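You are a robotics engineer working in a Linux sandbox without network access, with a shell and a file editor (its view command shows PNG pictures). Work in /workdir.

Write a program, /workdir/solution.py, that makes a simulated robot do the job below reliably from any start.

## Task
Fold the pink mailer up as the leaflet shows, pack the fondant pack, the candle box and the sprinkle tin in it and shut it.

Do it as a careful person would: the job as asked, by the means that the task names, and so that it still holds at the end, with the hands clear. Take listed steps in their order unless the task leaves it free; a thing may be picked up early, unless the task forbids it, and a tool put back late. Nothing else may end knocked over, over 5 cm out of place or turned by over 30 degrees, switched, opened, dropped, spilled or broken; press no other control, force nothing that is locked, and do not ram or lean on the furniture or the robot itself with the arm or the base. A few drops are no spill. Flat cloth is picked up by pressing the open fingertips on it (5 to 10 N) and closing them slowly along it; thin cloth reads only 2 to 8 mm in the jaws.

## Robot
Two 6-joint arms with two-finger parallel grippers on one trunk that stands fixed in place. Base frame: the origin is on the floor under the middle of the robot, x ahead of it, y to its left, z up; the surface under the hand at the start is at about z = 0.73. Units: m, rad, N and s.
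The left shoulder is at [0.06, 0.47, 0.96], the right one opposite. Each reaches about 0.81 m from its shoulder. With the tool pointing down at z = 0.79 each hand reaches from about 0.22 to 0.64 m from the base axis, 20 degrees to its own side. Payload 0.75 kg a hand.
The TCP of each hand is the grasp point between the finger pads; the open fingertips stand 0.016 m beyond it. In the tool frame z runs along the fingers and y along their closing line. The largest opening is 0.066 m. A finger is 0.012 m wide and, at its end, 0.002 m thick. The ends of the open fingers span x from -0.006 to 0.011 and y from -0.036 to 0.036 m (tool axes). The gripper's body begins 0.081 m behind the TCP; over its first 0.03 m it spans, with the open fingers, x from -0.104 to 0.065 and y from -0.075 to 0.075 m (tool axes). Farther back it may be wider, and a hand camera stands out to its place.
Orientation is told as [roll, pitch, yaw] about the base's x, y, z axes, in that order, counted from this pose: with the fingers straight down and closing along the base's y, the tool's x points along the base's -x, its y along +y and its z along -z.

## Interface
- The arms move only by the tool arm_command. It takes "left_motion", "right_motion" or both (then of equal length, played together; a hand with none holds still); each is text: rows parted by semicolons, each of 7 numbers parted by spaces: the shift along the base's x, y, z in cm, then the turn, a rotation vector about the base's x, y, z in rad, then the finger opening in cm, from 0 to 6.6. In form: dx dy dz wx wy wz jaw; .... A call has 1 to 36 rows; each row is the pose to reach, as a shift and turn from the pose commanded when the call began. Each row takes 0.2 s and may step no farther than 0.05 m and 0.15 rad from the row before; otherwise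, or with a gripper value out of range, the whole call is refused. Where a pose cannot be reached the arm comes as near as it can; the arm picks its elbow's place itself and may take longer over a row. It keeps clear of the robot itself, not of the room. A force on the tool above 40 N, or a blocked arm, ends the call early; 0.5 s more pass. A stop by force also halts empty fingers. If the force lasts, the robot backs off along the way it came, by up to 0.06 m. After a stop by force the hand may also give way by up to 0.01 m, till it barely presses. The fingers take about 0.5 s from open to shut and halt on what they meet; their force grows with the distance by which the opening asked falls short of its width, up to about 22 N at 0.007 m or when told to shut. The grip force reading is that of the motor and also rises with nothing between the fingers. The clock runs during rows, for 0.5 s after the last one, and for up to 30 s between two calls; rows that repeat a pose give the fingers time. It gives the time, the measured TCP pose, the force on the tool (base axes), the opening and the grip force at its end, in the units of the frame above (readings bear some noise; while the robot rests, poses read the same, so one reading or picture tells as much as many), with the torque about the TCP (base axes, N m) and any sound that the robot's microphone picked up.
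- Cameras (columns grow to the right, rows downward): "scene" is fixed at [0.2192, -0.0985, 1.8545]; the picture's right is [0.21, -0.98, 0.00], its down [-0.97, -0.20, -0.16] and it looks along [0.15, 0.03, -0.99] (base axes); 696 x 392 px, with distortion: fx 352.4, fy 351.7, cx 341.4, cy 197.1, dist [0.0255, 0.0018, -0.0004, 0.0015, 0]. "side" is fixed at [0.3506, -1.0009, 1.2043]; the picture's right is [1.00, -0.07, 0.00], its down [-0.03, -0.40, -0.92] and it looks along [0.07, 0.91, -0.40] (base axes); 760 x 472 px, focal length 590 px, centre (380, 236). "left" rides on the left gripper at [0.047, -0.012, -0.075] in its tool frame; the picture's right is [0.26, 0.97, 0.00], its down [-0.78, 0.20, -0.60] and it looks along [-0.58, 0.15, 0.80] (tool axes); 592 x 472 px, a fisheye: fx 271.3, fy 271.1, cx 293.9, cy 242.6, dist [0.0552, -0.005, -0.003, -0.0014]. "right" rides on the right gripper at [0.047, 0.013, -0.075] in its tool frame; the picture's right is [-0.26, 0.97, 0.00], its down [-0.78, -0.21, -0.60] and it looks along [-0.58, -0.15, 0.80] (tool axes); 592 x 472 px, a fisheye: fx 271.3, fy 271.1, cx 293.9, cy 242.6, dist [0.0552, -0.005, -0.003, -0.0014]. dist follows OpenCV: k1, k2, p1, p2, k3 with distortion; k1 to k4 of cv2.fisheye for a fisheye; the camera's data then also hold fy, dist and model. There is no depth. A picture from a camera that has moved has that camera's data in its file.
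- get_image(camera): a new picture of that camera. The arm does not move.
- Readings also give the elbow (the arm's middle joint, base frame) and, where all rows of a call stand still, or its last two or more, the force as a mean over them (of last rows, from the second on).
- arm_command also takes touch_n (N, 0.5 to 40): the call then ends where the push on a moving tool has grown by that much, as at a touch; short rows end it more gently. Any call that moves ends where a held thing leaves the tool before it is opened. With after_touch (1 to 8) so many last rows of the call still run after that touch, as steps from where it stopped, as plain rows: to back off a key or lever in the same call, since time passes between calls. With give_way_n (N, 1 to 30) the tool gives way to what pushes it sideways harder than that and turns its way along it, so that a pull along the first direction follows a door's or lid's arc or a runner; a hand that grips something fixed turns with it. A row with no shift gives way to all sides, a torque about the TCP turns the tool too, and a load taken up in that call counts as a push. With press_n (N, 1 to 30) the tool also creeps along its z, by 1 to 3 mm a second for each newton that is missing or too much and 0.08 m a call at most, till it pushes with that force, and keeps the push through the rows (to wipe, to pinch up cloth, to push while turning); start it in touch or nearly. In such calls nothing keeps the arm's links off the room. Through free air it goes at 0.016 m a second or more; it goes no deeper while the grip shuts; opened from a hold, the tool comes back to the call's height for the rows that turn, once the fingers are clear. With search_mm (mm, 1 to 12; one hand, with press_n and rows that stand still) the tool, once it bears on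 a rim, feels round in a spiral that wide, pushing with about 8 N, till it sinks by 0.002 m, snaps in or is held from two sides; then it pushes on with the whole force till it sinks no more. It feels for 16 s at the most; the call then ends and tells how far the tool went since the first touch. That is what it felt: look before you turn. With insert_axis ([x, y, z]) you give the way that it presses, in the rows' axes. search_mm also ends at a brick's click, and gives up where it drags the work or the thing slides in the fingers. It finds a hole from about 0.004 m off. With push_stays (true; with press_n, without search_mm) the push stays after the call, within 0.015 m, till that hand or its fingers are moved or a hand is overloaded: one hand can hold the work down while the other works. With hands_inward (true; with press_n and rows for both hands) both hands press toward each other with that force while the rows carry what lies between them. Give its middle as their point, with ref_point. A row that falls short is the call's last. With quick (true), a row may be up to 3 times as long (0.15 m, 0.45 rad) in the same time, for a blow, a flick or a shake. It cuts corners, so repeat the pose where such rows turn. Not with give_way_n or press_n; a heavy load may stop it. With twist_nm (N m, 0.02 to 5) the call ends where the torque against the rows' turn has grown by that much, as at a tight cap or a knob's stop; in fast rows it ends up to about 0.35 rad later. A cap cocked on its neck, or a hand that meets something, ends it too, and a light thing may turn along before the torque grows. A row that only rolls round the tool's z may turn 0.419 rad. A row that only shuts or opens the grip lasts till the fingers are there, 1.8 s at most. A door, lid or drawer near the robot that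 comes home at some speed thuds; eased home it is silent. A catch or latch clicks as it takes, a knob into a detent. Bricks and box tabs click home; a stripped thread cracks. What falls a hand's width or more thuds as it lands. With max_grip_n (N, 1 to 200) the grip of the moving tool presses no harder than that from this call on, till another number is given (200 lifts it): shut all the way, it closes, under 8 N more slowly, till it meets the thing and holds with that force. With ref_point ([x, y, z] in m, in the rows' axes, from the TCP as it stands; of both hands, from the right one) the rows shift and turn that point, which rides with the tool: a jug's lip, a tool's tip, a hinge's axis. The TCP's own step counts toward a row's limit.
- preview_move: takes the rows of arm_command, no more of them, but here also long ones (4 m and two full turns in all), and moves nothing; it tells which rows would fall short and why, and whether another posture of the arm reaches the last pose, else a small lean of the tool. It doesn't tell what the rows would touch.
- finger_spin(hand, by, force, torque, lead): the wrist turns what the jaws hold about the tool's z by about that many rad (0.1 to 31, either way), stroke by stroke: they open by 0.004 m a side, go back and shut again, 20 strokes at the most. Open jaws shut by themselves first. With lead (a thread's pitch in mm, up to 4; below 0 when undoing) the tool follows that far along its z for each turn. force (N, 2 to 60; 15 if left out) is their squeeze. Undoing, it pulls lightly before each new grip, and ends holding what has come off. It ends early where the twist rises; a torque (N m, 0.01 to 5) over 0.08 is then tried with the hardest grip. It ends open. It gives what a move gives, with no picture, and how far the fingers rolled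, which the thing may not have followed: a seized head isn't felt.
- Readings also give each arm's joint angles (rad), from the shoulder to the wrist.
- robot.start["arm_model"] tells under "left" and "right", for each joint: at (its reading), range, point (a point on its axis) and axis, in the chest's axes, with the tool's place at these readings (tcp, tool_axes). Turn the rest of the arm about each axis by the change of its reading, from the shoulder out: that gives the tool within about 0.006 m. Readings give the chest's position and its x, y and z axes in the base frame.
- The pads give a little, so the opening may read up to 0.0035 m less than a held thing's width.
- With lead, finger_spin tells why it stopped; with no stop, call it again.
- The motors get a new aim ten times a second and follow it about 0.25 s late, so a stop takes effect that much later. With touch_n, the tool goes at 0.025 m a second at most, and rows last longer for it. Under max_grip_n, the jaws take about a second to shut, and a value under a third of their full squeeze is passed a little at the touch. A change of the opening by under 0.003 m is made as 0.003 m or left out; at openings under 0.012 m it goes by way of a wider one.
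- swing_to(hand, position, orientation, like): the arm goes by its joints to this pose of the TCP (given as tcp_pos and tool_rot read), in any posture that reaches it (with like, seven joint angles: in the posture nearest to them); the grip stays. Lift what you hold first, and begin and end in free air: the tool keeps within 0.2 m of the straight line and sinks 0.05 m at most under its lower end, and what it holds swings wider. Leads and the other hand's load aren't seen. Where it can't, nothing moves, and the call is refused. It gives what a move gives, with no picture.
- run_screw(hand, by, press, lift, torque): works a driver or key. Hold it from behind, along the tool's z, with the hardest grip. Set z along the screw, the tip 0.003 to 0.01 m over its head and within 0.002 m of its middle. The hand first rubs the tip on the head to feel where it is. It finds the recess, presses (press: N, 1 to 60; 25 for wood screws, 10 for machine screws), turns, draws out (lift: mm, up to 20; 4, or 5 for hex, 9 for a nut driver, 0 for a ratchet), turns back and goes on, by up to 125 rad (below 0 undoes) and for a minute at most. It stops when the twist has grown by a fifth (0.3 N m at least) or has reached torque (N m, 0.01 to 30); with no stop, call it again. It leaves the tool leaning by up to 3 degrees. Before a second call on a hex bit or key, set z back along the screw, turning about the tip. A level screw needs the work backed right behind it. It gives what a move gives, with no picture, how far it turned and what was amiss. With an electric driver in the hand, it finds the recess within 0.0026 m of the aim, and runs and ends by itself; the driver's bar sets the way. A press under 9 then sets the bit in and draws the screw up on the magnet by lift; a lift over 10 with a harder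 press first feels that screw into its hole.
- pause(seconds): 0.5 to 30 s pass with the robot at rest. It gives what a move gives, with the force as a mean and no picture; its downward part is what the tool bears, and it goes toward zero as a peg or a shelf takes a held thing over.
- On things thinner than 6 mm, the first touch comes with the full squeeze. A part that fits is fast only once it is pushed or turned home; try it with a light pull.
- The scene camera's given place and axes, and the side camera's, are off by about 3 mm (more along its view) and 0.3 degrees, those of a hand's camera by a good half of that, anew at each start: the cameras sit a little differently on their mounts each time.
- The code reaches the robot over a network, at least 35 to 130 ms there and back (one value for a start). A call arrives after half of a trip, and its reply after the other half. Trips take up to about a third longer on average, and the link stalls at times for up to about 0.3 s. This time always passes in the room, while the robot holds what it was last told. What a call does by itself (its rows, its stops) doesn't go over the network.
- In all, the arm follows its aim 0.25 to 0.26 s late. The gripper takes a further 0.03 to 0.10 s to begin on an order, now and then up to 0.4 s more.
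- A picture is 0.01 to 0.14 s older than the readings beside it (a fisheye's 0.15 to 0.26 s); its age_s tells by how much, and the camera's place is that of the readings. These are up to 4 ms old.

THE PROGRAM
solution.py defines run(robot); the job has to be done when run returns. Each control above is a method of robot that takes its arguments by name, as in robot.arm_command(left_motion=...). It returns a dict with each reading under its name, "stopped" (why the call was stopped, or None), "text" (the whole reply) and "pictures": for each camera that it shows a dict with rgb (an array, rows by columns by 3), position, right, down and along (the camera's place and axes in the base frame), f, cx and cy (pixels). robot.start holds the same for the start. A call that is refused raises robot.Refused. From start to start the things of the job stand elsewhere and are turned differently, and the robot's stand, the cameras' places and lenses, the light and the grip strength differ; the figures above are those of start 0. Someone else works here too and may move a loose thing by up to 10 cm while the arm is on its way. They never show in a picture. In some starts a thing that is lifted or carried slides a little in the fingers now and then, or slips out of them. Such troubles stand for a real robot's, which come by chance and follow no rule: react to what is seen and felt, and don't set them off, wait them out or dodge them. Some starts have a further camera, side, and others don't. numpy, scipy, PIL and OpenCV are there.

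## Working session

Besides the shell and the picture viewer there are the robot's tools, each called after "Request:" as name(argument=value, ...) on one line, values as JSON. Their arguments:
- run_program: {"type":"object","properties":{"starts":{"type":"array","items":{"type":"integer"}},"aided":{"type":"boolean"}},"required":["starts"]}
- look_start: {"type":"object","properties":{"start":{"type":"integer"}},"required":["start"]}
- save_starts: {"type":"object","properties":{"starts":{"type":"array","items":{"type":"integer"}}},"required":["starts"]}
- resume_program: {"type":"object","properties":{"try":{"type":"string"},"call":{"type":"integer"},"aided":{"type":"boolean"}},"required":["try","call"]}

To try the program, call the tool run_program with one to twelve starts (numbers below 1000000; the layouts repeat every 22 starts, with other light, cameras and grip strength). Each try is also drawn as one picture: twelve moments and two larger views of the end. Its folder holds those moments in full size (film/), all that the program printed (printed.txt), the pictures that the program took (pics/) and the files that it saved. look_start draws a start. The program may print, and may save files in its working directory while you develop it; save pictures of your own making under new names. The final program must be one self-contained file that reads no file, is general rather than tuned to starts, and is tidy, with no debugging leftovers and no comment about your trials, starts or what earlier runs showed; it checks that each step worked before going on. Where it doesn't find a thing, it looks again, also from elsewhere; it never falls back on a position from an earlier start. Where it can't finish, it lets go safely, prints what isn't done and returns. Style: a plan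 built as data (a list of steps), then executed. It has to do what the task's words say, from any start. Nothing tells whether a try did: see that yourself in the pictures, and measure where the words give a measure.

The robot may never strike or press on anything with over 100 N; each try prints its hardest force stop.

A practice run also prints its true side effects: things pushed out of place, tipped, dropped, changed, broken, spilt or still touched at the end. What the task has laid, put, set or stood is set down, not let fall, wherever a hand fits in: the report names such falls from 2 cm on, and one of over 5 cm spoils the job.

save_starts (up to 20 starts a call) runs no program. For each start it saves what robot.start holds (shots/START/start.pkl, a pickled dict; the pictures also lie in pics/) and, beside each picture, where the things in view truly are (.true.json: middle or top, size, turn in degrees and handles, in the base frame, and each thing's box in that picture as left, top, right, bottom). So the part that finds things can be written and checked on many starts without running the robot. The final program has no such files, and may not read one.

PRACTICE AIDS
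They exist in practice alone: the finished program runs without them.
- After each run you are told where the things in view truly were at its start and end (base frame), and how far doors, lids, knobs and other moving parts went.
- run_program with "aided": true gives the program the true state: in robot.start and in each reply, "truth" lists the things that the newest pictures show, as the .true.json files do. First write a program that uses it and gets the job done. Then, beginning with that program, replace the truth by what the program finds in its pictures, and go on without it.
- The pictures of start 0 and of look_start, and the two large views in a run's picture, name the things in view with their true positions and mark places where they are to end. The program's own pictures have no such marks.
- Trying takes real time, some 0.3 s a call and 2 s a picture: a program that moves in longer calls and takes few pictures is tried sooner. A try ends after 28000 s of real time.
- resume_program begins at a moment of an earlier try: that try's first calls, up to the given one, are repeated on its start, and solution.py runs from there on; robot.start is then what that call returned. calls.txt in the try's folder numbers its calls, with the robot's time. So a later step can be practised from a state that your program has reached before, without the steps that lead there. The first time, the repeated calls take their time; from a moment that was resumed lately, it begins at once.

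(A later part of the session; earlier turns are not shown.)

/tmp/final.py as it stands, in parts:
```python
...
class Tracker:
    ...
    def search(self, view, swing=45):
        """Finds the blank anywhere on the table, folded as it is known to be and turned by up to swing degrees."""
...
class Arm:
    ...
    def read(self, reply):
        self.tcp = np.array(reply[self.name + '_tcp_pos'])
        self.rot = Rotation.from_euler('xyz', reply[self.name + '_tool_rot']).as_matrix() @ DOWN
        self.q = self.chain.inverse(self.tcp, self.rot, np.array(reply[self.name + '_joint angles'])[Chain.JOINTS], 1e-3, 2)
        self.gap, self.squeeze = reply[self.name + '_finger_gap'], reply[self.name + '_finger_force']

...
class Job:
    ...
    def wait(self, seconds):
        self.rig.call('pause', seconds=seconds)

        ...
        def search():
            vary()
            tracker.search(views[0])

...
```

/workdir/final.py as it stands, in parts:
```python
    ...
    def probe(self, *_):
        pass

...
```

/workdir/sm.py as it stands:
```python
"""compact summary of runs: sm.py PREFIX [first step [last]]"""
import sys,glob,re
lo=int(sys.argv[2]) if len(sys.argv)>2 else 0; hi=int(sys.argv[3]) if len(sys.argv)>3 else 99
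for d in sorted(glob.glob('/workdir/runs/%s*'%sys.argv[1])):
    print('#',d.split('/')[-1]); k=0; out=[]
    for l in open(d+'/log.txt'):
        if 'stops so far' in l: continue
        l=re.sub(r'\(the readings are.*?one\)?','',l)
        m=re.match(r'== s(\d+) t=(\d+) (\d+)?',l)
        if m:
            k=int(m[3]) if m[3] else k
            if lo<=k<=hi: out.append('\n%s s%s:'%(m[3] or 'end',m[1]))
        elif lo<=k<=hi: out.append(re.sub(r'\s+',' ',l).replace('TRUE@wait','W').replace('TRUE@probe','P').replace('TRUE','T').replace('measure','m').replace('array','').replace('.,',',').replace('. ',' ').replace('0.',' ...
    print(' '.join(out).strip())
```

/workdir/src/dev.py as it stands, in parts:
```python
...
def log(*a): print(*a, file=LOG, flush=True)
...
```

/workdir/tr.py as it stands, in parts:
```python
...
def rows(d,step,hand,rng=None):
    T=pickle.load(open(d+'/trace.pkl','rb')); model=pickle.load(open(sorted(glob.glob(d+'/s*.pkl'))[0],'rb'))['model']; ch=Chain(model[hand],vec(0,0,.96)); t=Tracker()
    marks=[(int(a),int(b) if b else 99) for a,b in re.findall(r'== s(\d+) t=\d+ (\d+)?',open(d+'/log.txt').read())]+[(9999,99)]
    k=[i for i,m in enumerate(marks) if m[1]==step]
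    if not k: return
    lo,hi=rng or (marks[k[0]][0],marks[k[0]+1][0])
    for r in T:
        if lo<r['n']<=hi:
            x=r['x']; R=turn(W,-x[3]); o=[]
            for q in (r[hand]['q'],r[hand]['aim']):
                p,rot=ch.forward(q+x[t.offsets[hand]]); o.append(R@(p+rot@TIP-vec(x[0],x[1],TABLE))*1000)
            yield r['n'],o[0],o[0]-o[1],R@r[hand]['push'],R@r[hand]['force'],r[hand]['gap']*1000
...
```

```bash
cd /workdir; export OMP_NUM_THREADS=1; python3 tr.py 059_start114 21 right 466 520; python3 tr.py 059_start114 21 left 500 520; python3 pk.py 059_start114 495 520
```

```text
# 059_start114
  467 [ 372. -140.  203.] err [-0.2 -2.4  2.6] push [0. 0. 0.] F [-0.  1. -0.] gap 66
  468 [-58.  26. 109.] err [ 1.1  1.2 -0.2] push [0. 0. 0.] F [ 11. -10.   0.] gap 30
  470 [-60.  27.  49.] err [ 0.   1.9 -0.7] push [0. 0. 0.] F [1. 1. 3.] gap 30
  472 [ 24. -68.  50.] err [ 1.3 -3.6 -5.3] push [0. 0. 0.] F [-8.  6. -7.] gap 2
  473 [-65.  25.  49.] err [-2.4 -0.4 -0.1] push [0. 0. 0.] F [2. 3. 2.] gap 30
  474 [-64.  26. 128.] err [-1.4  0.7 -1.5] push [0. 0. 0.] F [-0. -0. -7.] gap 30
  478 [ -32. -121.  168.] err [-24.5  13.7  18.6] push [0. 0. 0.] F [1. 0. 2.] gap 66
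  479 [  -8. -135.  146.] err [-0.4 -0.4 -3.1] push [0. 0. 0.] F [3. 0. 1.] gap 66
  481 [ -5. -87.  94.] err [3.5 2.  1.1] push [0. 0. 0.] F [-4. -2.  5.] gap 66
  482 [ -6. -85.  82.] err [1.5 3.7 2.9] push [  0.   0. -22.] F [-1.  0. 28.] gap 66
  484 [-10. -87.  97.] err [-2.2  2.  -2. ] push [0. 0. 0.] F [ 4.  2. -7.] gap 66
  485 [  -9. -137.  148.] err [-0.9  0.8 -1. ] push [0. 0. 0.] F [ 5.  1. -7.] gap 66
  487 [ -6. -93.  94.] err [ 2.2 -1.1  1.2] push [0. 0. 0.] F [-4. -2.  6.] gap 66
  488 [ -5. -92.  80.] err [3.2 0.2 0.9] push [  0.   0. -22.] F [-1. -4. 24.] gap 66
  506 [ -3. -94.  79.] err [ 5.2 -2.6  0.3] push [  0.   0. -22.] F [-0. -9. 24.] gap 66
  509 [ -7. -90.  79.] err [1.1 1.7 0.4] push [  0.   0. -22.] F [-1. -1. 25.] gap 66
  519 [  -6. -101.   80.] err [1.3 1.8 0.4] push [  0.   0. -22.] F [-1. -1. 23.] gap 66
# 059_start114
  504 [ 95. 176. 137.] err [-0.3  0.5 -1.4] push [0. 0. 0.] F [ 0. -0.  1.] gap 0
  506 [ 76.  67. 123.] err [37.4 29.2 -1. ] push [ 2. -1. -0.] F [-8. 25.  8.] gap 0
  507 [ 77.  67. 122.] err [38.9 28.4 -1.2] push [ 2. -1. -0.] F [-5. 19.  5.] gap 0
  509 [ 15. 106. 121.] err [1.4 0.9 0.4] push [0. 0. 0.] F [-11.   7.   5.] gap 0
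  510 [ 16. 155. 119.] err [ 2.5  0.3 -2.5] push [0. 0. 0.] F [ 8. -7. -7.] gap 0
  519 [ 80. 132. 112.] err [-1.6  2.3 -5.3] push [0. 0. 0.] F [-1.  3.  3.] gap 0
  520 [ 97. 201. 154.] err [ 3.4 -1.  -1.9] push [0. 0. 0.] F [ 6. -6. -6.] gap 28
496si 500sc 501le 502ri 503si 505le 508si 511sc 512le 513ri 514sc 515le 516ri 517si 518sc
```

```bash
cd /workdir; export OMP_NUM_THREADS=1; python3 sm.py 059 20 22 | cut -c1-700
```

```text
# 059_start112
20 s475: carry [ 335 -175 353.]; T (.336 -.174 -7) cand IN[ 7 31 11.] yaw 0 tilt 0 fond IN[ 13 -30 11.] yaw 0 tilt 0 spri IN[17 3 28.] yaw -74 tilt 0; W tuck=139 lw=-15; m@511 tuck 80/79; T lw=-4; 
21 s512: W lid=-4 tuck=79 lw=158; m@522 lw 92/94; T lw=94; 
22 s523: W rw=161; m@540 rw 95/96; T rw=96;
# 059_start113
20 s483: carry [ 335 -175 353.]; T (.328 -.175 -8) cand IN[ 7 32 11.] yaw 0 tilt 0 fond IN[ 9 -31 11.] yaw -1 tilt 0 spri IN[20 5 28.] yaw -1 tilt 0; W tuck=139 lw=-15 rt=93 ri=86; m@525 tuck 81/80; T lw=-1; 
21 s526: W lid=-3 tuck=80 lw=159; m@536 lw 90/95; T lw=95; 
22 s537: W rw=164 spri IN[20 4 28.] yaw -1 tilt 0; m@554 rw 92/98; T rw=98;
# 059_start114
20 s466: carry [ 335 -175 353.]; T (.330 -.176 -7) cand IN[10 30 11.] yaw 0 tilt 0 fond IN[ 15 -33 11.] yaw 0 tilt 0 spri IN[20 -3 28.] yaw 34 tilt 0; W tuck=137 lw=-17; m@502 tuck 79/79; T lw=-6; 
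21 s503: W (.329 -.176 -7 tilt 1) lw=53; FAILED@516 the mailer is not where it was ['m:1857', 'm:1019', 'doubt_state:994']; T (.302 -.162 8) lw=29 cand IN[10 30 12.] yaw 1 tilt 0 fond IN[ 16 -34 11.] yaw 0 tilt 0 spri IN[21 -3 28.] yaw 35 tilt 0; 
21 s536: TEXT 550 left hand out of reach, approached as far as the arm can: row 18 (row 18: joint 4 at its end (1 is at the shoulder); short by .004 m and .035 rad); FAILED@550 the left arm stopped short (out of reach) ['crease_wing:1563']; T lw=112 cand IN[ 9 29 11.] yaw 1 tilt 0 fond IN[ 16 -35 11.] yaw 0 tilt 0 spri IN[21 -5 28.] yaw 35 tilt 0; find@563 lw 30/59; 
21 s570: FAILED@597 the left arm stopped short (out of reach) ['crease_wing:1563']; T lw=105 cand IN[ 9 29 12.] yaw 0 tilt 0 fond IN[ 16 -35 11.] yaw 0 tilt 0 spri IN[19 -6 28.] yaw 35 tilt 0; 
21 s618: FAILED@633 the left arm stopped short (out of reach) ['crease_wing:1563']; T lw=109; 
21 s654: FAILED@663 the left arm stopped short (out of reach) ['crease_wing:1563']; T (.302 -.159 8); 
21 s684: FAILED@693 the left arm stopped short (out of reach) ['crease_wing:1563']; T cand IN[10 29 11.] yaw 1 tilt 0; 
21 s714: FAILED@729 the left arm stopped short (out of reach) ['crease_wing:1563']; T cand IN[10 29 12.] yaw 1 tilt 0; undone ['fold the left wing', 'fold the right wing', 'shut the lid', 'see that it stays shut']; T lw=63; 
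end s742:
# 059_start115

# 059_start119
20 s489: carry [ 335 -175 353.]; T (.332 -.174 -7) cand IN[10 27 11.] yaw 186 tilt 0 fond IN[ 15 -36 11.] yaw -2 tilt 0 spri IN[21 -5 28.] yaw -159 tilt 0; W tuck=138 lw=-19 rt=95 ri=85; m@525 tuck 77/77; T (.331 -.176 -7 tilt 1) lw=-8 cand IN[11 27 14.] yaw 185 tilt 1 spri IN[21 -7 3.] yaw -159 tilt 1; 
21 s526: W lid=-4 tuck=77 lw=156 fond IN[ 15 -36 12.] yaw -3 tilt 1; m@536 lw 93/93; T lw=93; 
22 s537: W (.330 -.180 -8) rw=160 cand IN[10 28 11.] yaw 186 tilt 0 fond IN[ 15 -36 11.] yaw -2 tilt 0 spri IN[21 -6 28.] yaw -158 tilt 0; m@554 rw 92/95; T rw=95;
# 059_start121
20 s558: carry [ 335 -175 353.]; T (.334 -.170 -6) cand IN[ 9 28 11.] yaw -6 tilt 0 fond IN[ 13 -33 11.] yaw 180 tilt 0 spri IN[18 -2 28.] yaw 120 tilt 0; W tuck=138 lw=-16 rt=94 ri=86 spri IN[19 -3 28.] yaw 120 tilt 0; m@594 tuck 81/79; T lw=-5; 
21 s595: W lid=-3 tuck=79 lw=158; m@605 lw 91/94; T lw=94; 
22 s606: FORCE 618 [([-6, 14, 35.]), ([ 1, -0, -3.])]; W lt=88 li=92 rw=162; m@629 rw 91/96; T rw=96 cand IN[ 9 28 11.] yaw -5 tilt 0;
# 059_start124
20 s506: carry [ 335 -175 353.]; T (.333 -.172 -8) cand IN[ 9 30 11.] yaw 0 tilt 0 fond IN[ 12 -33 11.] yaw 0 tilt 0 spri IN[19 -2 28.] yaw -45 tilt 0; W tuck=136 lw=-17 cand IN[ 9 31 11.] yaw 0 tilt 0; m@536 tuck 79/78; T lw=-3; 
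21 s537: W lid=-3 tuck=78 lw=156 spri IN[18 -1 28.] yaw -45 tilt 0; m@547 lw 78/78; FAILED@547 the card is not bent far enough []; T lw=78; 
21 s549: W lw=168; m@559 lw 102/101; T lw=101; 
22 s560: W rw=161; m@577 rw 93/96; T rw=96;
# 059_start125
20 s533: carry [ 335 -175 353.]; T (.338 -.177 -8) cand IN[ 3 31 11.] yaw 0 tilt 0 fond IN[ 10 -30 11.] yaw 0 tilt 0 spri IN[17 1 28.] yaw 19 tilt 0; W tuck=141 lw=-16 rt=93 ri=86; m@569 tuck 82/82; T lw=-6; 
21 s570: W lid=-4 tuck=82 lw=159; m@580 lw 91/94; T lw=94; 
22 s581: W rw=162; m@598 rw 93/96; T rw=96;
# 059_start126
20 s511: carry [ 335 -175 353.]; T (.336 -.178 -8) cand IN[10 31 11.] yaw 0 tilt 0 fond IN[ 13 -33 11.] yaw 0 tilt 0 spri IN[19 -1 28.] yaw 33 tilt 0; FORCE 532 [([1, 1, 2.]), ([-1, -6, 37.])]; W tuck=139 lw=-17; m@541 tuck 82/80; T lw=-6; 
21 s542: W lid=-3 tuck=80 lw=157; m@552 lw 93/94; T lw=94; 
22 s553: W rw=164; m@570 rw 94/98; T rw=98;
# 059_start127
20 s514: carry [ 335 -175 353.]; T (.325 -.174 -7) cand IN[ 9 34 11.] yaw 0 tilt 0 fond IN[ 11 -31 11.] yaw 180 tilt 0 spri IN[15 2 28.] yaw 114 tilt 0; W tuck=138 lw=-16; m@550 tuck 81/80; T lw=-6; 
21 s551: W lid=-4 tuck=80 lw=156; m@561 lw 72/93; FAILED@561 the card is not bent far enough []; T lw=93; 
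21 s563: look l@565 77/51 lw 73/93; W lw=169; m@573 lw 101/101; T lw=101; 
22 s574: W rw=164; m@591 rw 94/98; T rw=98;
# 059_start128
20 s505: carry [ 335 -175 353.]; T (.338 -.170 -7) cand IN[10 30 11.] yaw 1 tilt 0 fond IN[ 16 -28 11.] yaw 0 tilt 0 spri IN[16 1 28.] yaw -156 tilt 0; W tuck=137 lw=-16; m@541 tuck 79/78; T lw=-2; 
21 s542: W lid=-3 tuck=78 lw=157; m@552 lw 92/93; T lw=93; 
22 s553: W lt=94 li=86 rw=161; m@576 rw 94/96; T rw=96;
# 059_start129
20 s519: carry [ 335 -175 353.]; T (.330 -.180 -8) cand IN[10 31 11.] yaw 180 tilt 0 fond IN[ 16 -29 11.] yaw 1 tilt 0 spri IN[18 3 28.] yaw -40 tilt 0; W tuck=138 lw=-18; m@555 tuck 79/78; T lw=-7; 
21 s556: W lid=-4 tuck=78 lw=158; m@566 lw 91/94; T lw=94; 
22 s567: W rw=162; m@584 rw 93/96; T rw=96;
```

```bash
cd /workdir; export OMP_NUM_THREADS=1; python3 pk.py 059_start114 2 1.0 503:200,60,760,400 505: 508:200,60,760,400 517:200,60,760,400; for s in 112 124 119 127; do python3 tr.py 059_start$s 21 left | head -4; done
```

```text
# 059_start112
  513 [ 95. 176. 136.] err [ 1.3 -0.1 -1.6] push [0. 0. 0.] F [-10.   5.   3.] gap 0
  515 [ 44.  42. 124.] err [ 4.4  3.8 -0.3] push [ 2. -1. -0.] F [-7. 10.  5.] gap 0
  516 [ 45.  41. 124.] err [ 5.1  2.9 -0.2] push [ 2. -1. -0.] F [-5.  7.  4.] gap 0
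# 059_start124
  538 [ 90. 179. 137.] err [-0.7  2.  -1.4] push [0. 0. 0.] F [-16.   5.   4.] gap 0
  540 [ 43.  44. 124.] err [5.  5.3 0.3] push [ 2. -1. -0.] F [-7.  9.  5.] gap 0
  541 [ 43.  43. 124.] err [5.9 4.3 0.5] push [ 2. -1. -0.] F [-5.  5.  4.] gap 0
# 059_start119
  527 [ 97. 176. 137.] err [ 0.4  1.  -1.1] push [0. 0. 0.] F [-18.   7.   4.] gap 0
  529 [ 45.  40. 125.] err [5.4 2.  0.8] push [ 2. -1. -0.] F [-7. 10.  5.] gap 0
  532 [ 18. 105. 122.] err [ 4.1 -0.2  0.4] push [0. 0. 0.] F [-9.  7.  4.] gap 0
# 059_start127
  552 [ 94. 176. 137.] err [-0.2  0.5 -0.7] push [0. 0. 0.] F [-13.   5.   3.] gap 0
  554 [ 44.  44. 123.] err [ 4.7  5.9 -0.6] push [ 2. -1. -0.] F [-7.  9.  5.] gap 0
  555 [ 44.  43. 123.] err [ 5.   4.7 -0.3] push [ 2. -1. -0.] F [-4.  8.  3.] gap 0
```

View /workdir/v/a.png

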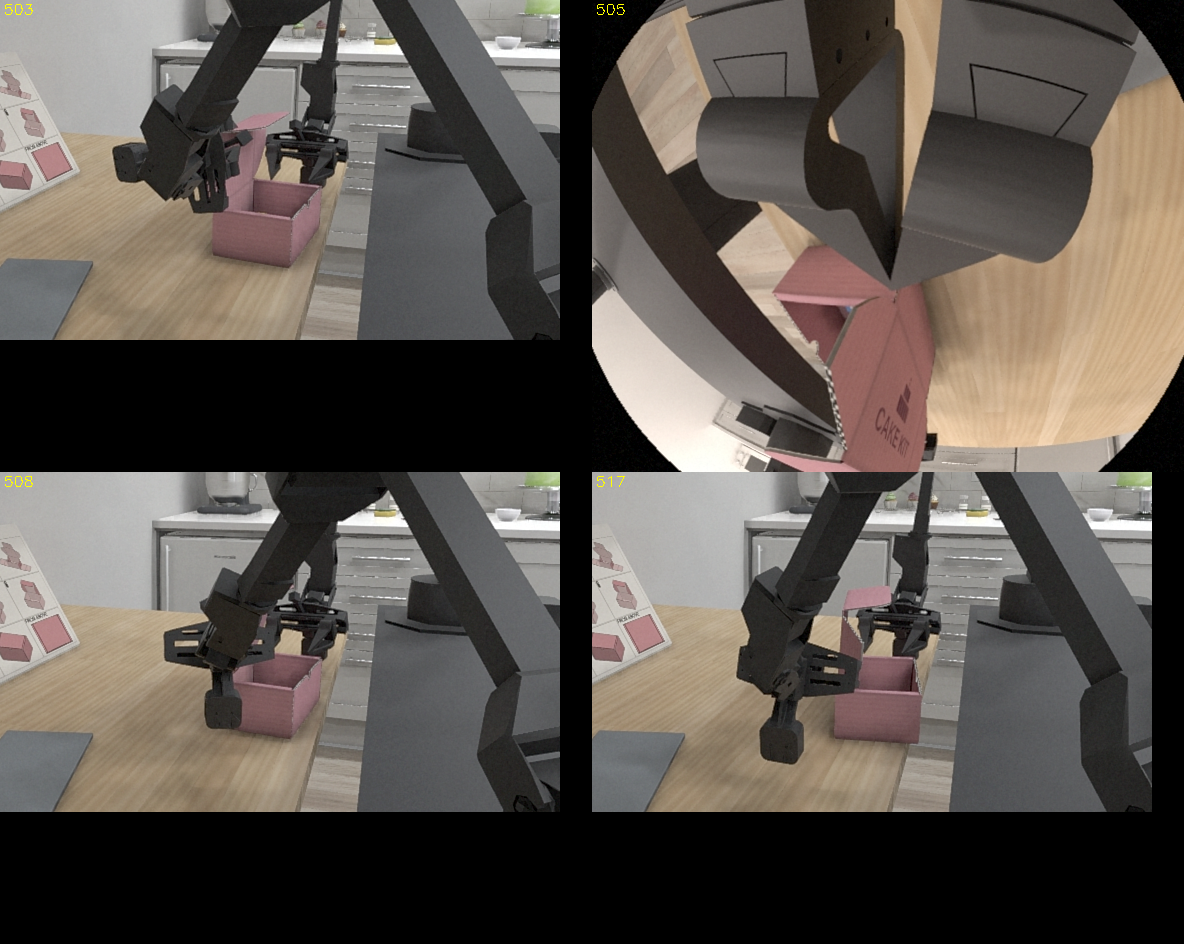

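```bash
cd /workdir; export OMP_NUM_THREADS=1; python3 sm.py 059_start115 5 99 | cut -c1-900; echo; for r in 058 059; do python3 sm.py $r 7 10 | grep -v '^#' | grep -E '^(7|8|9) ' | sed -E 's/look [^;]*;//g; s/carry[^;]*;//g' | cut -c1-200 | grep '^9'; done
```

```text
# 059_start115
5 s165: carry [ 400 -270 1.]; T (.398 -.274 10); W back=57 rbe=156; m@192 rbe 94/93; T rbe=93; 
6 s193: W front=68 rfe=157; m@204 rfe 94/94; T rfe=94; 
7 s205: carry [ 400 -270 35.]; T (.396 -.272 34) front=83 back=61; W rt=13 ri=45; m@242 ri 16/22; T rt=-1 ri=22; 
8 s243: W ro=78 rt=9 ri=40; m@254 ro 43/42 rt 4/1 ri 19/24; T ro=42 rt=1 ri=24; 
9 s255: m@268 back 90/90; P (.389 -.274 34) back=90 ro=90 rt=41 ri=44; W rfe=89 ro=84 rt=62 ri=62; m@285 ro 47/48 rt 46/33 ri 19/35; T ro=48 rt=33 ri=35; 
10 s286: look r@288 128/14 rt 46/33 ri 20/35; P (.388 -.274 33 tilt 1) ro=90 rt=68 ri=112; P (.390 -.274 34); P rfe=96 ro=54 rt=42 ri=76; W ri=64; m@310 ro 50/51 rt 56/39 ri 48/64; FAILED@310 the right wall sprang open again ['roll_wall_over:1401']; 
10 s312: look r@314 95/8 rt 55/39 ri 48/64; TEXT 316 stopped in row 6 (right hand): the force on the tool passed its limit at 60 N; FAILED@316 the right arm stopped short (stopped in row 6 (right hand): the force on the tool passed its limit at 60 N ['roll_wall_over:1380']; T rfe=101 ro=77 rt=30 ri=84; find@330 back 91/78 rt 54/28 ri 49/64; 
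10 s337: look l@340 145/17 ri 50/64; m@346 back 90/90; look r@348 122/5 rt 42/28 ri 50/64; TEXT 350 stopped in row 8 (right hand): the force on the tool passed its limit at 63 N; FAILED@350 the right arm stopped short (stopped in row 8 (right hand): the force on the tool passed its limit at 63 N ['roll_wall_over:1380']; T (.391 -.274 36) front=88 rfe=117 rbe=110 ro=91 rt=4 ri=113; find@364 back 90/78 rt 42/26 ri 50/67; 
10 s371: m@380 back 91/90; look r@382 104/8 rt 38/26 ri 54/67; TEXT 384 stopped in row 8 (right hand): the force on the tool passed its limit at 46 N; FAILED@384 the right arm stopped short (stopped in row 8 (right hand): the force on the tool passed its limit at 46 N ['roll_wall_over:1380']; find@398 back 91/78 rt 39/25 ri 54/68; 
10 s405: m@414 back 91/90; look r@416 111/15 rt 36/25 ri 56/67; TEXT 418 stopped in row 8 (right hand): the force on the tool passed its limit at 58 N; FAILED@418 the right arm stopped short (stopped in row 8 (right hand): the force on the tool passed its limit at 58 N ['roll_wall_over:1380']; find@432 back 91/78 rt 36/24 ri 56/68; 
10 s439: m@448 back 91/91; look r@450 122/13 rt 34/24 ri 59/68; TEXT 452 stopped in row 8 (right hand): the force on the tool passed its limit at 57 N; FAILED@452 the right arm stopped short (stopped in row 8 (right hand): the force on the tool passed its limit at 57 N ['roll_wall_over:1380']; find@466 back 91/78 rt 34/24 ri 58/69; 
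10 s473: m@482 back 91/90; look r@484 119/8 rt 31/24 ri 61/68; TEXT 486 stopped in row 8 (right hand): the force on the tool passed its limit at 69 N; FAILED@486 the right arm stopped short (stopped in row 8 (right hand): the force on the tool passed its limit at 69 N ['roll_wall_over:1380']; T (.390 -.276 38); STOP;

9 s230: m@243 back 90/90; P (.393 -.272 34) back=90 ro=90 rt=42 ri=40; W rfe=89 ro=85 rt=70 ri=53; m@258 ro 48/48 rt 47/39 ri 20/29; T ro=48 rt=39 ri=29; 
9 s265: m@278 back 89/90; P (.393 -.271 35) back=90 ro=90 rt=48 ri=35; W rfe=89 ro=86 rt=73 ri=52; m@293 ro 47/47 rt 47/40 ri 20/29; T ro=47 rt=40 ri=29; 
9 s257: m@270 back 90/90; P (.395 -.274 36) back=90 ro=90 rt=35 ri=41; W rfe=89 rt=82; m@285 ro 49/49 rt 47/48 ri 20/22; T ro=49 rt=48 ri=22; 
9 s227: m@240 back 90/90; P back=90 ro=90 rt=43 ri=36; W rfe=89 rt=84 ri=41; m@254 ro 49/49 rt 49/48 ri 22/22; T ro=49 rt=48 ri=22; 
9 s230: m@243 back 90/90; P (.391 -.272 35) back=90 ro=90 rt=44 ri=37; W rfe=89 ro=86 rt=73 ri=53; m@257 ro 46/46 rt 47/40 ri 20/29; T ro=46 rt=40 ri=29; 
9 s223: m@236 back 90/90; P (.389 -.282 34) back=90 ro=90 rt=41 ri=42; W rfe=89 rt=83; m@251 ro 47/46 rt 47/48 ri 19/22; T ro=46 rt=48 ri=22; 
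9 s327: m@340 back 89/90; P (.393 -.272 34) back=90 ro=90 rt=52 ri=20; W rfe=89 rt=97 ri=24; m@355 ro 50/50 rt 47/57 ri 20/12; T ro=50 rt=57 ri=12; 
9 s261: m@274 back 89/89; P (.389 -.277 33) back=89 ro=90 rt=38 ri=43; W ro=85 rt=70; m@288 ro 49/49 rt 47/40 ri 20/25; T ro=49 rt=40 ri=25; 
9 s213: m@226 back 90/90; P back=90 ro=90 rt=48 ri=39; W rfe=89 ro=85 rt=71 ri=56; m@240 ro 46/46 rt 49/39 ri 21/31; T ro=46 rt=39 ri=31; 
9 s241: m@254 back 90/90; P (.389 -.274 34) back=90 ro=90 rt=46 ri=40; W rfe=89 ro=85 rt=72 ri=51; m@268 ro 47/47 rt 47/40 ri 20/28; T ro=47 rt=40 ri=28; 
9 s264: m@277 back 90/90; P (.390 -.275 35) back=90 ro=90 rt=41 ri=43; W rfe=89 rt=84; m@293 ro 47/47 rt 49/49 ri 22/23; T ro=47 rt=49 ri=23; 
9 s247: m@260 back 91/90; P (.383 -.272 34) back=91 ro=90 rt=51 ri=32; W rfe=89 ro=87 rt=83 ri=42; m@275 ro 46/47 rt 48/48 ri 22/22; T ro=47 rt=48 ri=22; 
9 s233: m@246 back 89/89; P (.401 -.268 35) back=90 ro=90 rt=40 ri=37; W rfe=89 rt=90; m@260 ro 49/49 rt 49/52 ri 22/19; T ro=49 rt=52 ri=19; 
9 s243: m@256 back 91/91; P back=91 ro=90 rt=40 ri=43; W rfe=89 ro=84 rt=69 ri=54; m@271 ro 47/47 rt 46/38 ri 19/30; T ro=47 rt=38 ri=30; 
9 s202: m@215 back 90/90; P back=90 ro=90 rt=59 ri=34; W rfe=89 rt=92; m@233 ro 46/45 rt 49/53 ri 21/22; T ro=45 rt=53 ri=22; 
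9 s255: m@268 back 90/90; P (.389 -.274 34) back=90 ro=90 rt=41 ri=44; W rfe=89 ro=84 rt=62 ri=62; m@285 ro 47/48 rt 46/33 ri 19/35; T ro=48 rt=33 ri=35; 
9 s243: m@256 back 89/90; P (.396 -.268 34) back=90 ro=90 rt=52 ri=38; W rfe=89 rt=85 ri=43; m@271 rfe 101/88 ro 45/45 rt 50/49 ri 21/23; T ro=45 rt=49 ri=23; 
9 s246: m@259 back 90/90; P (.402 -.262 35) back=90 ro=90 rt=48 ri=40; W rfe=89 rt=86; m@273 ro 47/47 rt 48/50 ri 21/22; T ro=47 rt=50 ri=22; 
9 s256: m@269 back 90/90; P (.400 -.268 35) back=90 ro=90 rt=45 ri=40; W rfe=89 ro=86 rt=74 ri=52; m@284 ro 46/46 rt 48/42 ri 21/29; T ro=46 rt=42 ri=29; 
9 s278: m@291 back 91/90; P back=90 ro=90 rt=57 ri=20; W rfe=89 rt=92 ri=34; m@305 ro 49/50 rt 50/53 ri 21/18; T ro=50 rt=53 ri=18; 
9 s270: m@283 back 90/90; P (.402 -.270 34) back=90 ro=90 rt=47 ri=42; W rfe=89 ro=86 rt=70 ri=56; m@298 rfe 100/88 ro 45/45 rt 47/39 ri 22/31; T ro=45 rt=39 ri=31; 
9 s272: m@285 back 89/90; P (.391 -.265 34) back=90 ro=90 rt=60 ri=22; W rfe=89 rt=92 ri=32; m@300 ro 50/50 rt 49/54 ri 21/16; T ro=50 rt=54 ri=16; 
9 s257: m@270 back 90/90; P back=90 ro=90 rt=47 ri=38; W rfe=89 ro=86 rt=76 ri=52; m@285 ro 46/46 rt 48/43 ri 20/28; T ro=46 rt=43 ri=28; 
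9 s242: m@255 back 91/91; P (.391 -.273 34) back=91 ro=90 rt=51 ri=41; W rfe=89 rt=89; m@273 ro 46/44 rt 48/52 ri 21/22; T ro=44 rt=52 ri=22; 
```

```bash
cd /workdir; export OMP_NUM_THREADS=1; cat > t9.py <<'E'
import sys,glob,re
from tr import *
step=int(sys.argv[1])
for d in sorted(glob.glob('/workdir/runs/05[89]*')):
    L=open(d+'/log.txt').read(); m=re.search(r'== s\d+ t=\d+ %d .*?(?===)'%step,L,re.S)
    if not m: continue
    w=re.search(r'TRUE@wait(.*)',m[0]); p=re.search(r'TRUE@probe(.*)',m[0])
    R=list(rows(d,step,'right'))
    k=[i for i,r in enumerate(R) if r[3][2]<-8]
    if not k: continue
    a=R[k[0]-1]; b=R[k[-1]]
    print(d[-8:].ljust(9),a[1].round(),a[2].round(),'|',b[1].round(),b[2].round(),b[4].round(),re.sub(r'\(.*\)|back=\d+|rfe=\d+','',(p[1] if p else '')+' /'+(w[1] if w else '')))
E
python3 t9.py 9; echo; python3 t9.py 15
```

```text
8_start0  [-19. -79.  84.] [-1. -1. -2.] | [-20. -73.  69.] [-2.  3. -5.] [1. 1. 7.]    ro=90 rt=42 ri=40 /  ro=85 rt=70 ri=53
8_start1  [-20. -78.  83.] [-2.  1. -2.] | [-21. -72.  69.] [-3.  4. -5.] [1. 1. 6.]    ro=90 rt=48 ri=35 /  ro=86 rt=73 ri=52
_start10  [-17. -78.  86.] [1. 0. 0.] | [-19. -74.  70.] [-1.  2. -4.] [0. 2. 6.]    ro=90 rt=35 ri=41 /  rt=82
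_start12  [-18. -79.  85.] [ 0. -0. -1.] | [-20. -73.  70.] [-1.  3. -5.] [1. 0. 6.]   ro=90 rt=43 ri=36 /  rt=84 ri=41
_start13  [-18. -78.  83.] [ 0.  1. -2.] | [-19. -72.  68.] [-1.  4. -6.] [2. 0. 7.]    ro=90 rt=44 ri=37 /  ro=86 rt=73 ri=53
_start16  [-19. -77.  84.] [-1.  1. -2.] | [-22. -72.  68.] [-4.  4. -7.] [1. 1. 5.]    ro=90 rt=41 ri=42 /  rt=83
_start19  [-20. -76.  84.] [-2.  3. -2.] | [-21. -73.  69.] [-3.  4. -5.] [1. 0. 7.]    ro=90 rt=52 ri=20 /  rt=97 ri=24
_start20  [-18. -77.  84.] [-0.  2. -2.] | [-20. -73.  72.] [-2.  4. -3.] [0. 1. 9.]    ro=90 rt=38 ri=43 / ro=85 rt=70
_start21  [-18. -76.  83.] [-0.  3. -3.] | [-21. -71.  68.] [-3.  6. -7.] [1. 1. 7.]   ro=90 rt=48 ri=39 /  ro=85 rt=71 ri=56
8_start6  [-19. -77.  82.] [-1.  2. -3.] | [-21. -72.  69.] [-3.  4. -6.] [0. 1. 6.]    ro=90 rt=46 ri=40 /  ro=85 rt=72 ri=51
8_start7  [-18. -79.  84.] [-0. -0. -2.] | [-20. -73.  68.] [-2.  4. -7.] [ 2. -1.  6.]    ro=90 rt=41 ri=43 /  rt=84
8_start8  [-19. -78.  83.] [-1.  1. -3.] | [-22. -74.  68.] [-4.  3. -6.] [ 2. -0.  6.]    ro=90 rt=51 ri=32 /  ro=87 rt=83 ri=42
start112  [-18. -79.  85.] [-1. -0. -1.] | [-21. -73.  69.] [-3.  3. -5.] [-0. -1.  6.]    ro=90 rt=40 ri=37 /  rt=90
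start113  [-16. -76.  84.] [ 1.  3. -2.] | [-20. -72.  69.] [-2.  5. -5.] [ 1. -1.  7.]   ro=90 rt=40 ri=43 /  ro=84 rt=69 ri=54
start114  [-19. -77.  81.] [-1.  2. -5.] | [-21. -72.  66.] [-3.  4. -9.] [2. 0. 7.]   ro=90 rt=59 ri=34 /  rt=92
start115  [-20. -78.  83.] [-2.  1. -3.] | [-22. -72.  69.] [-4.  5. -6.] [0. 1. 6.]    ro=90 rt=41 ri=44 /  ro=84 rt=62 ri=62
start119  [-19. -78.  82.] [-1.  1. -4.] | [-22. -72.  66.] [-4.  5. -9.] [-0.  1.  5.]    ro=90 rt=52 ri=38 /  rt=85 ri=43
start121  [-20. -77.  82.] [-1.  1. -3.] | [-22. -72.  68.] [-4.  4. -7.] [ 1. -1.  5.]    ro=90 rt=48 ri=40 /  rt=86
start124  [-20. -78.  82.] [-2.  1. -4.] | [-23. -73.  67.] [-5.  3. -8.] [1. 1. 6.]    ro=90 rt=45 ri=40 /  ro=86 rt=74 ri=52
start125  [-18. -77.  84.] [ 0.  1. -2.] | [-20. -71.  68.] [-2.  6. -7.] [-0.  1.  6.]   ro=90 rt=57 ri=20 /  rt=92 ri=34
start126  [-20. -78.  82.] [-2.  1. -4.] | [-22. -71.  67.] [-4.  5. -8.] [0. 1. 6.]    ro=90 rt=47 ri=42 /  ro=86 rt=70 ri=56
start127  [-17. -75.  83.] [ 1.  4. -2.] | [-20. -71.  69.] [-2.  5. -6.] [2. 1. 7.]    ro=90 rt=60 ri=22 /  rt=92 ri=32
start128  [-19. -78.  83.] [-1.  1. -3.] | [-22. -72.  67.] [-4.  5. -8.] [1. 1. 6.]   ro=90 rt=47 ri=38 /  ro=86 rt=76 ri=52
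start129  [-17. -75.  82.] [ 1.  4. -4.] | [-21. -72.  67.] [-3.  5. -8.] [ 2. -0.  7.]    ro=90 rt=51 ri=41 /  rt=89

8_start0  [-18.  79.  84.] [-0.  0. -2.] | [-16.  75.  71.] [ 2. -1. -4.] [-1.  0. 10.]  lo=90 lt=47 li=25 / lo=86 lt=88
8_start1  [-17.  78.  83.] [ 1. -0. -3.] | [-14.  73.  69.] [ 4. -4. -5.] [-2. -1.  8.]  lo=90 lt=51 li=22 / lt=90
_start10  [-17.  79.  83.] [ 1.  0. -3.] | [-13.  74.  69.] [ 5. -3. -5.] [-2.  0.  6.]  lo=90 lt=43 li=43 / lo=84 lt=73 li=46
_start12  [-17.  79.  84.] [ 0. -0. -2.] | [-15.  76.  71.] [ 3. -1. -4.] [-0. -1. 10.]  lo=90 lt=41 li=36 / lo=85 lt=82
_start13  [-19.  78.  85.] [-2. -1. -0.] | [-17.  75.  72.] [ 0. -2. -3.] [-2. -1.  9.]  lo=90 lt=43 li=27 / lo=85 lt=86
_start16  [-17.  79.  84.] [ 1.  0. -2.] | [-15.  75.  71.] [ 3. -1. -4.] [-1. -0. 10.]  lo=90 lt=40 li=35 / lo=86 lt=83
_start19  [-19.  79.  85.] [-1.  0. -1.] | [-17.  75.  72.] [ 1. -2. -3.] [-1. -2. 10.]  lo=90 lt=49 li=25 / lo=86 lt=87
_start20  [-19.  78.  83.] [-0. -1. -3.] | [-14.  72.  69.] [ 4. -4. -6.] [-1. -1.  8.]  lo=90 lt=54 li=22 / lt=89 li=27
_start21  [-18.  79.  85.] [ 0.  0. -1.] | [-15.  76.  71.] [ 3. -1. -4.] [-1. -1.  8.]  lo=90 lt=38 li=38 / lfe=94 lo=86 lt=83
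8_start6  [-20.  78.  84.] [-2. -1. -1.] | [-16.  74.  72.] [ 2. -3. -3.] [-1. -3. 10.]  lo=90 lt=48 li=30 / lo=86 lt=85
8_start7  [-18.  81.  82.] [ 0.  3. -4.] | [-14.  74.  69.] [ 4. -2. -6.] [-1. -1.  7.]  lo=90 lt=53 li=31 / lt=87
8_start8  [-16.  79.  82.] [ 2. -0. -4.] | [-11.  72.  68.] [ 7. -5. -7.] [-1. -1.  8.]  lo=90 lt=55 li=30 / lt=86 li=34
start112  [-18.  79.  85.] [ 1. -0. -1.] | [-15.  76.  71.] [ 3. -0. -4.] [ 0. -0.  7.]  lo=90 lt=41 li=38 / lfe=91 lt=88
start113  [-19.  79.  84.] [-1.  0. -2.] | [-16.  74.  71.] [ 2. -2. -4.] [-2. -1.  8.]  lo=90 lt=50 li=26 / lo=86 lt=87
start114  [-19.  80.  85.] [-1.  2. -1.] | [-18.  76.  71.] [ 0. -1. -4.] [-1. -0.  8.]  lo=90 lt=40 li=34 / lo=86 lt=84
start119  [-16.  81.  85.] [ 2.  2. -1.] | [-14.  75.  70.] [ 4. -1. -4.] [-1.  1.  8.]  lo=90 lt=37 li=38 / lo=86 lt=80
start121  [-13.  77.  82.] [ 5. -1. -4.] | [-14.  74.  81.] [ 4. -2.  7.] [12.  3. 28.]   lo=88 /
start124  [-16.  77.  83.] [ 2. -2. -3.] | [-14.  75.  68.] [ 5. -2. -7.] [-1. -1.  7.]  lo=90 lt=51 li=30 / lfe=92 lt=92
start125  [-18.  79.  84.] [-0.  0. -2.] | [-16.  75.  71.] [ 2. -2. -4.] [ 0. -2.  9.]  lo=90 lt=54 li=20 / lt=91
start126  [-17.  78.  84.] [ 1. -0. -2.] | [-15.  74.  71.] [ 3. -2. -4.] [-1. -1. 10.]  lo=90 lt=48 li=26 / lo=86 lt=88
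start127  [-17.  79.  83.] [ 1.  0. -3.] | [-14.  73.  70.] [ 4. -3. -5.] [-2. -1. 10.]  lo=90 lt=40 li=42 / lo=83 lt=72
start128  [-18.  80.  84.] [-0.  1. -2.] | [-15.  74.  70.] [ 3. -3. -4.] [-1. -1.  9.]  lo=90 lt=39 li=40 / lo=85 lt=77
start129  [-17.  79.  83.] [ 1.  0. -3.] | [-13.  75.  67.] [ 5. -1. -8.] [-2. -0.  7.]  lo=90 lt=43 li=39 / lfe=90 lt=88
```

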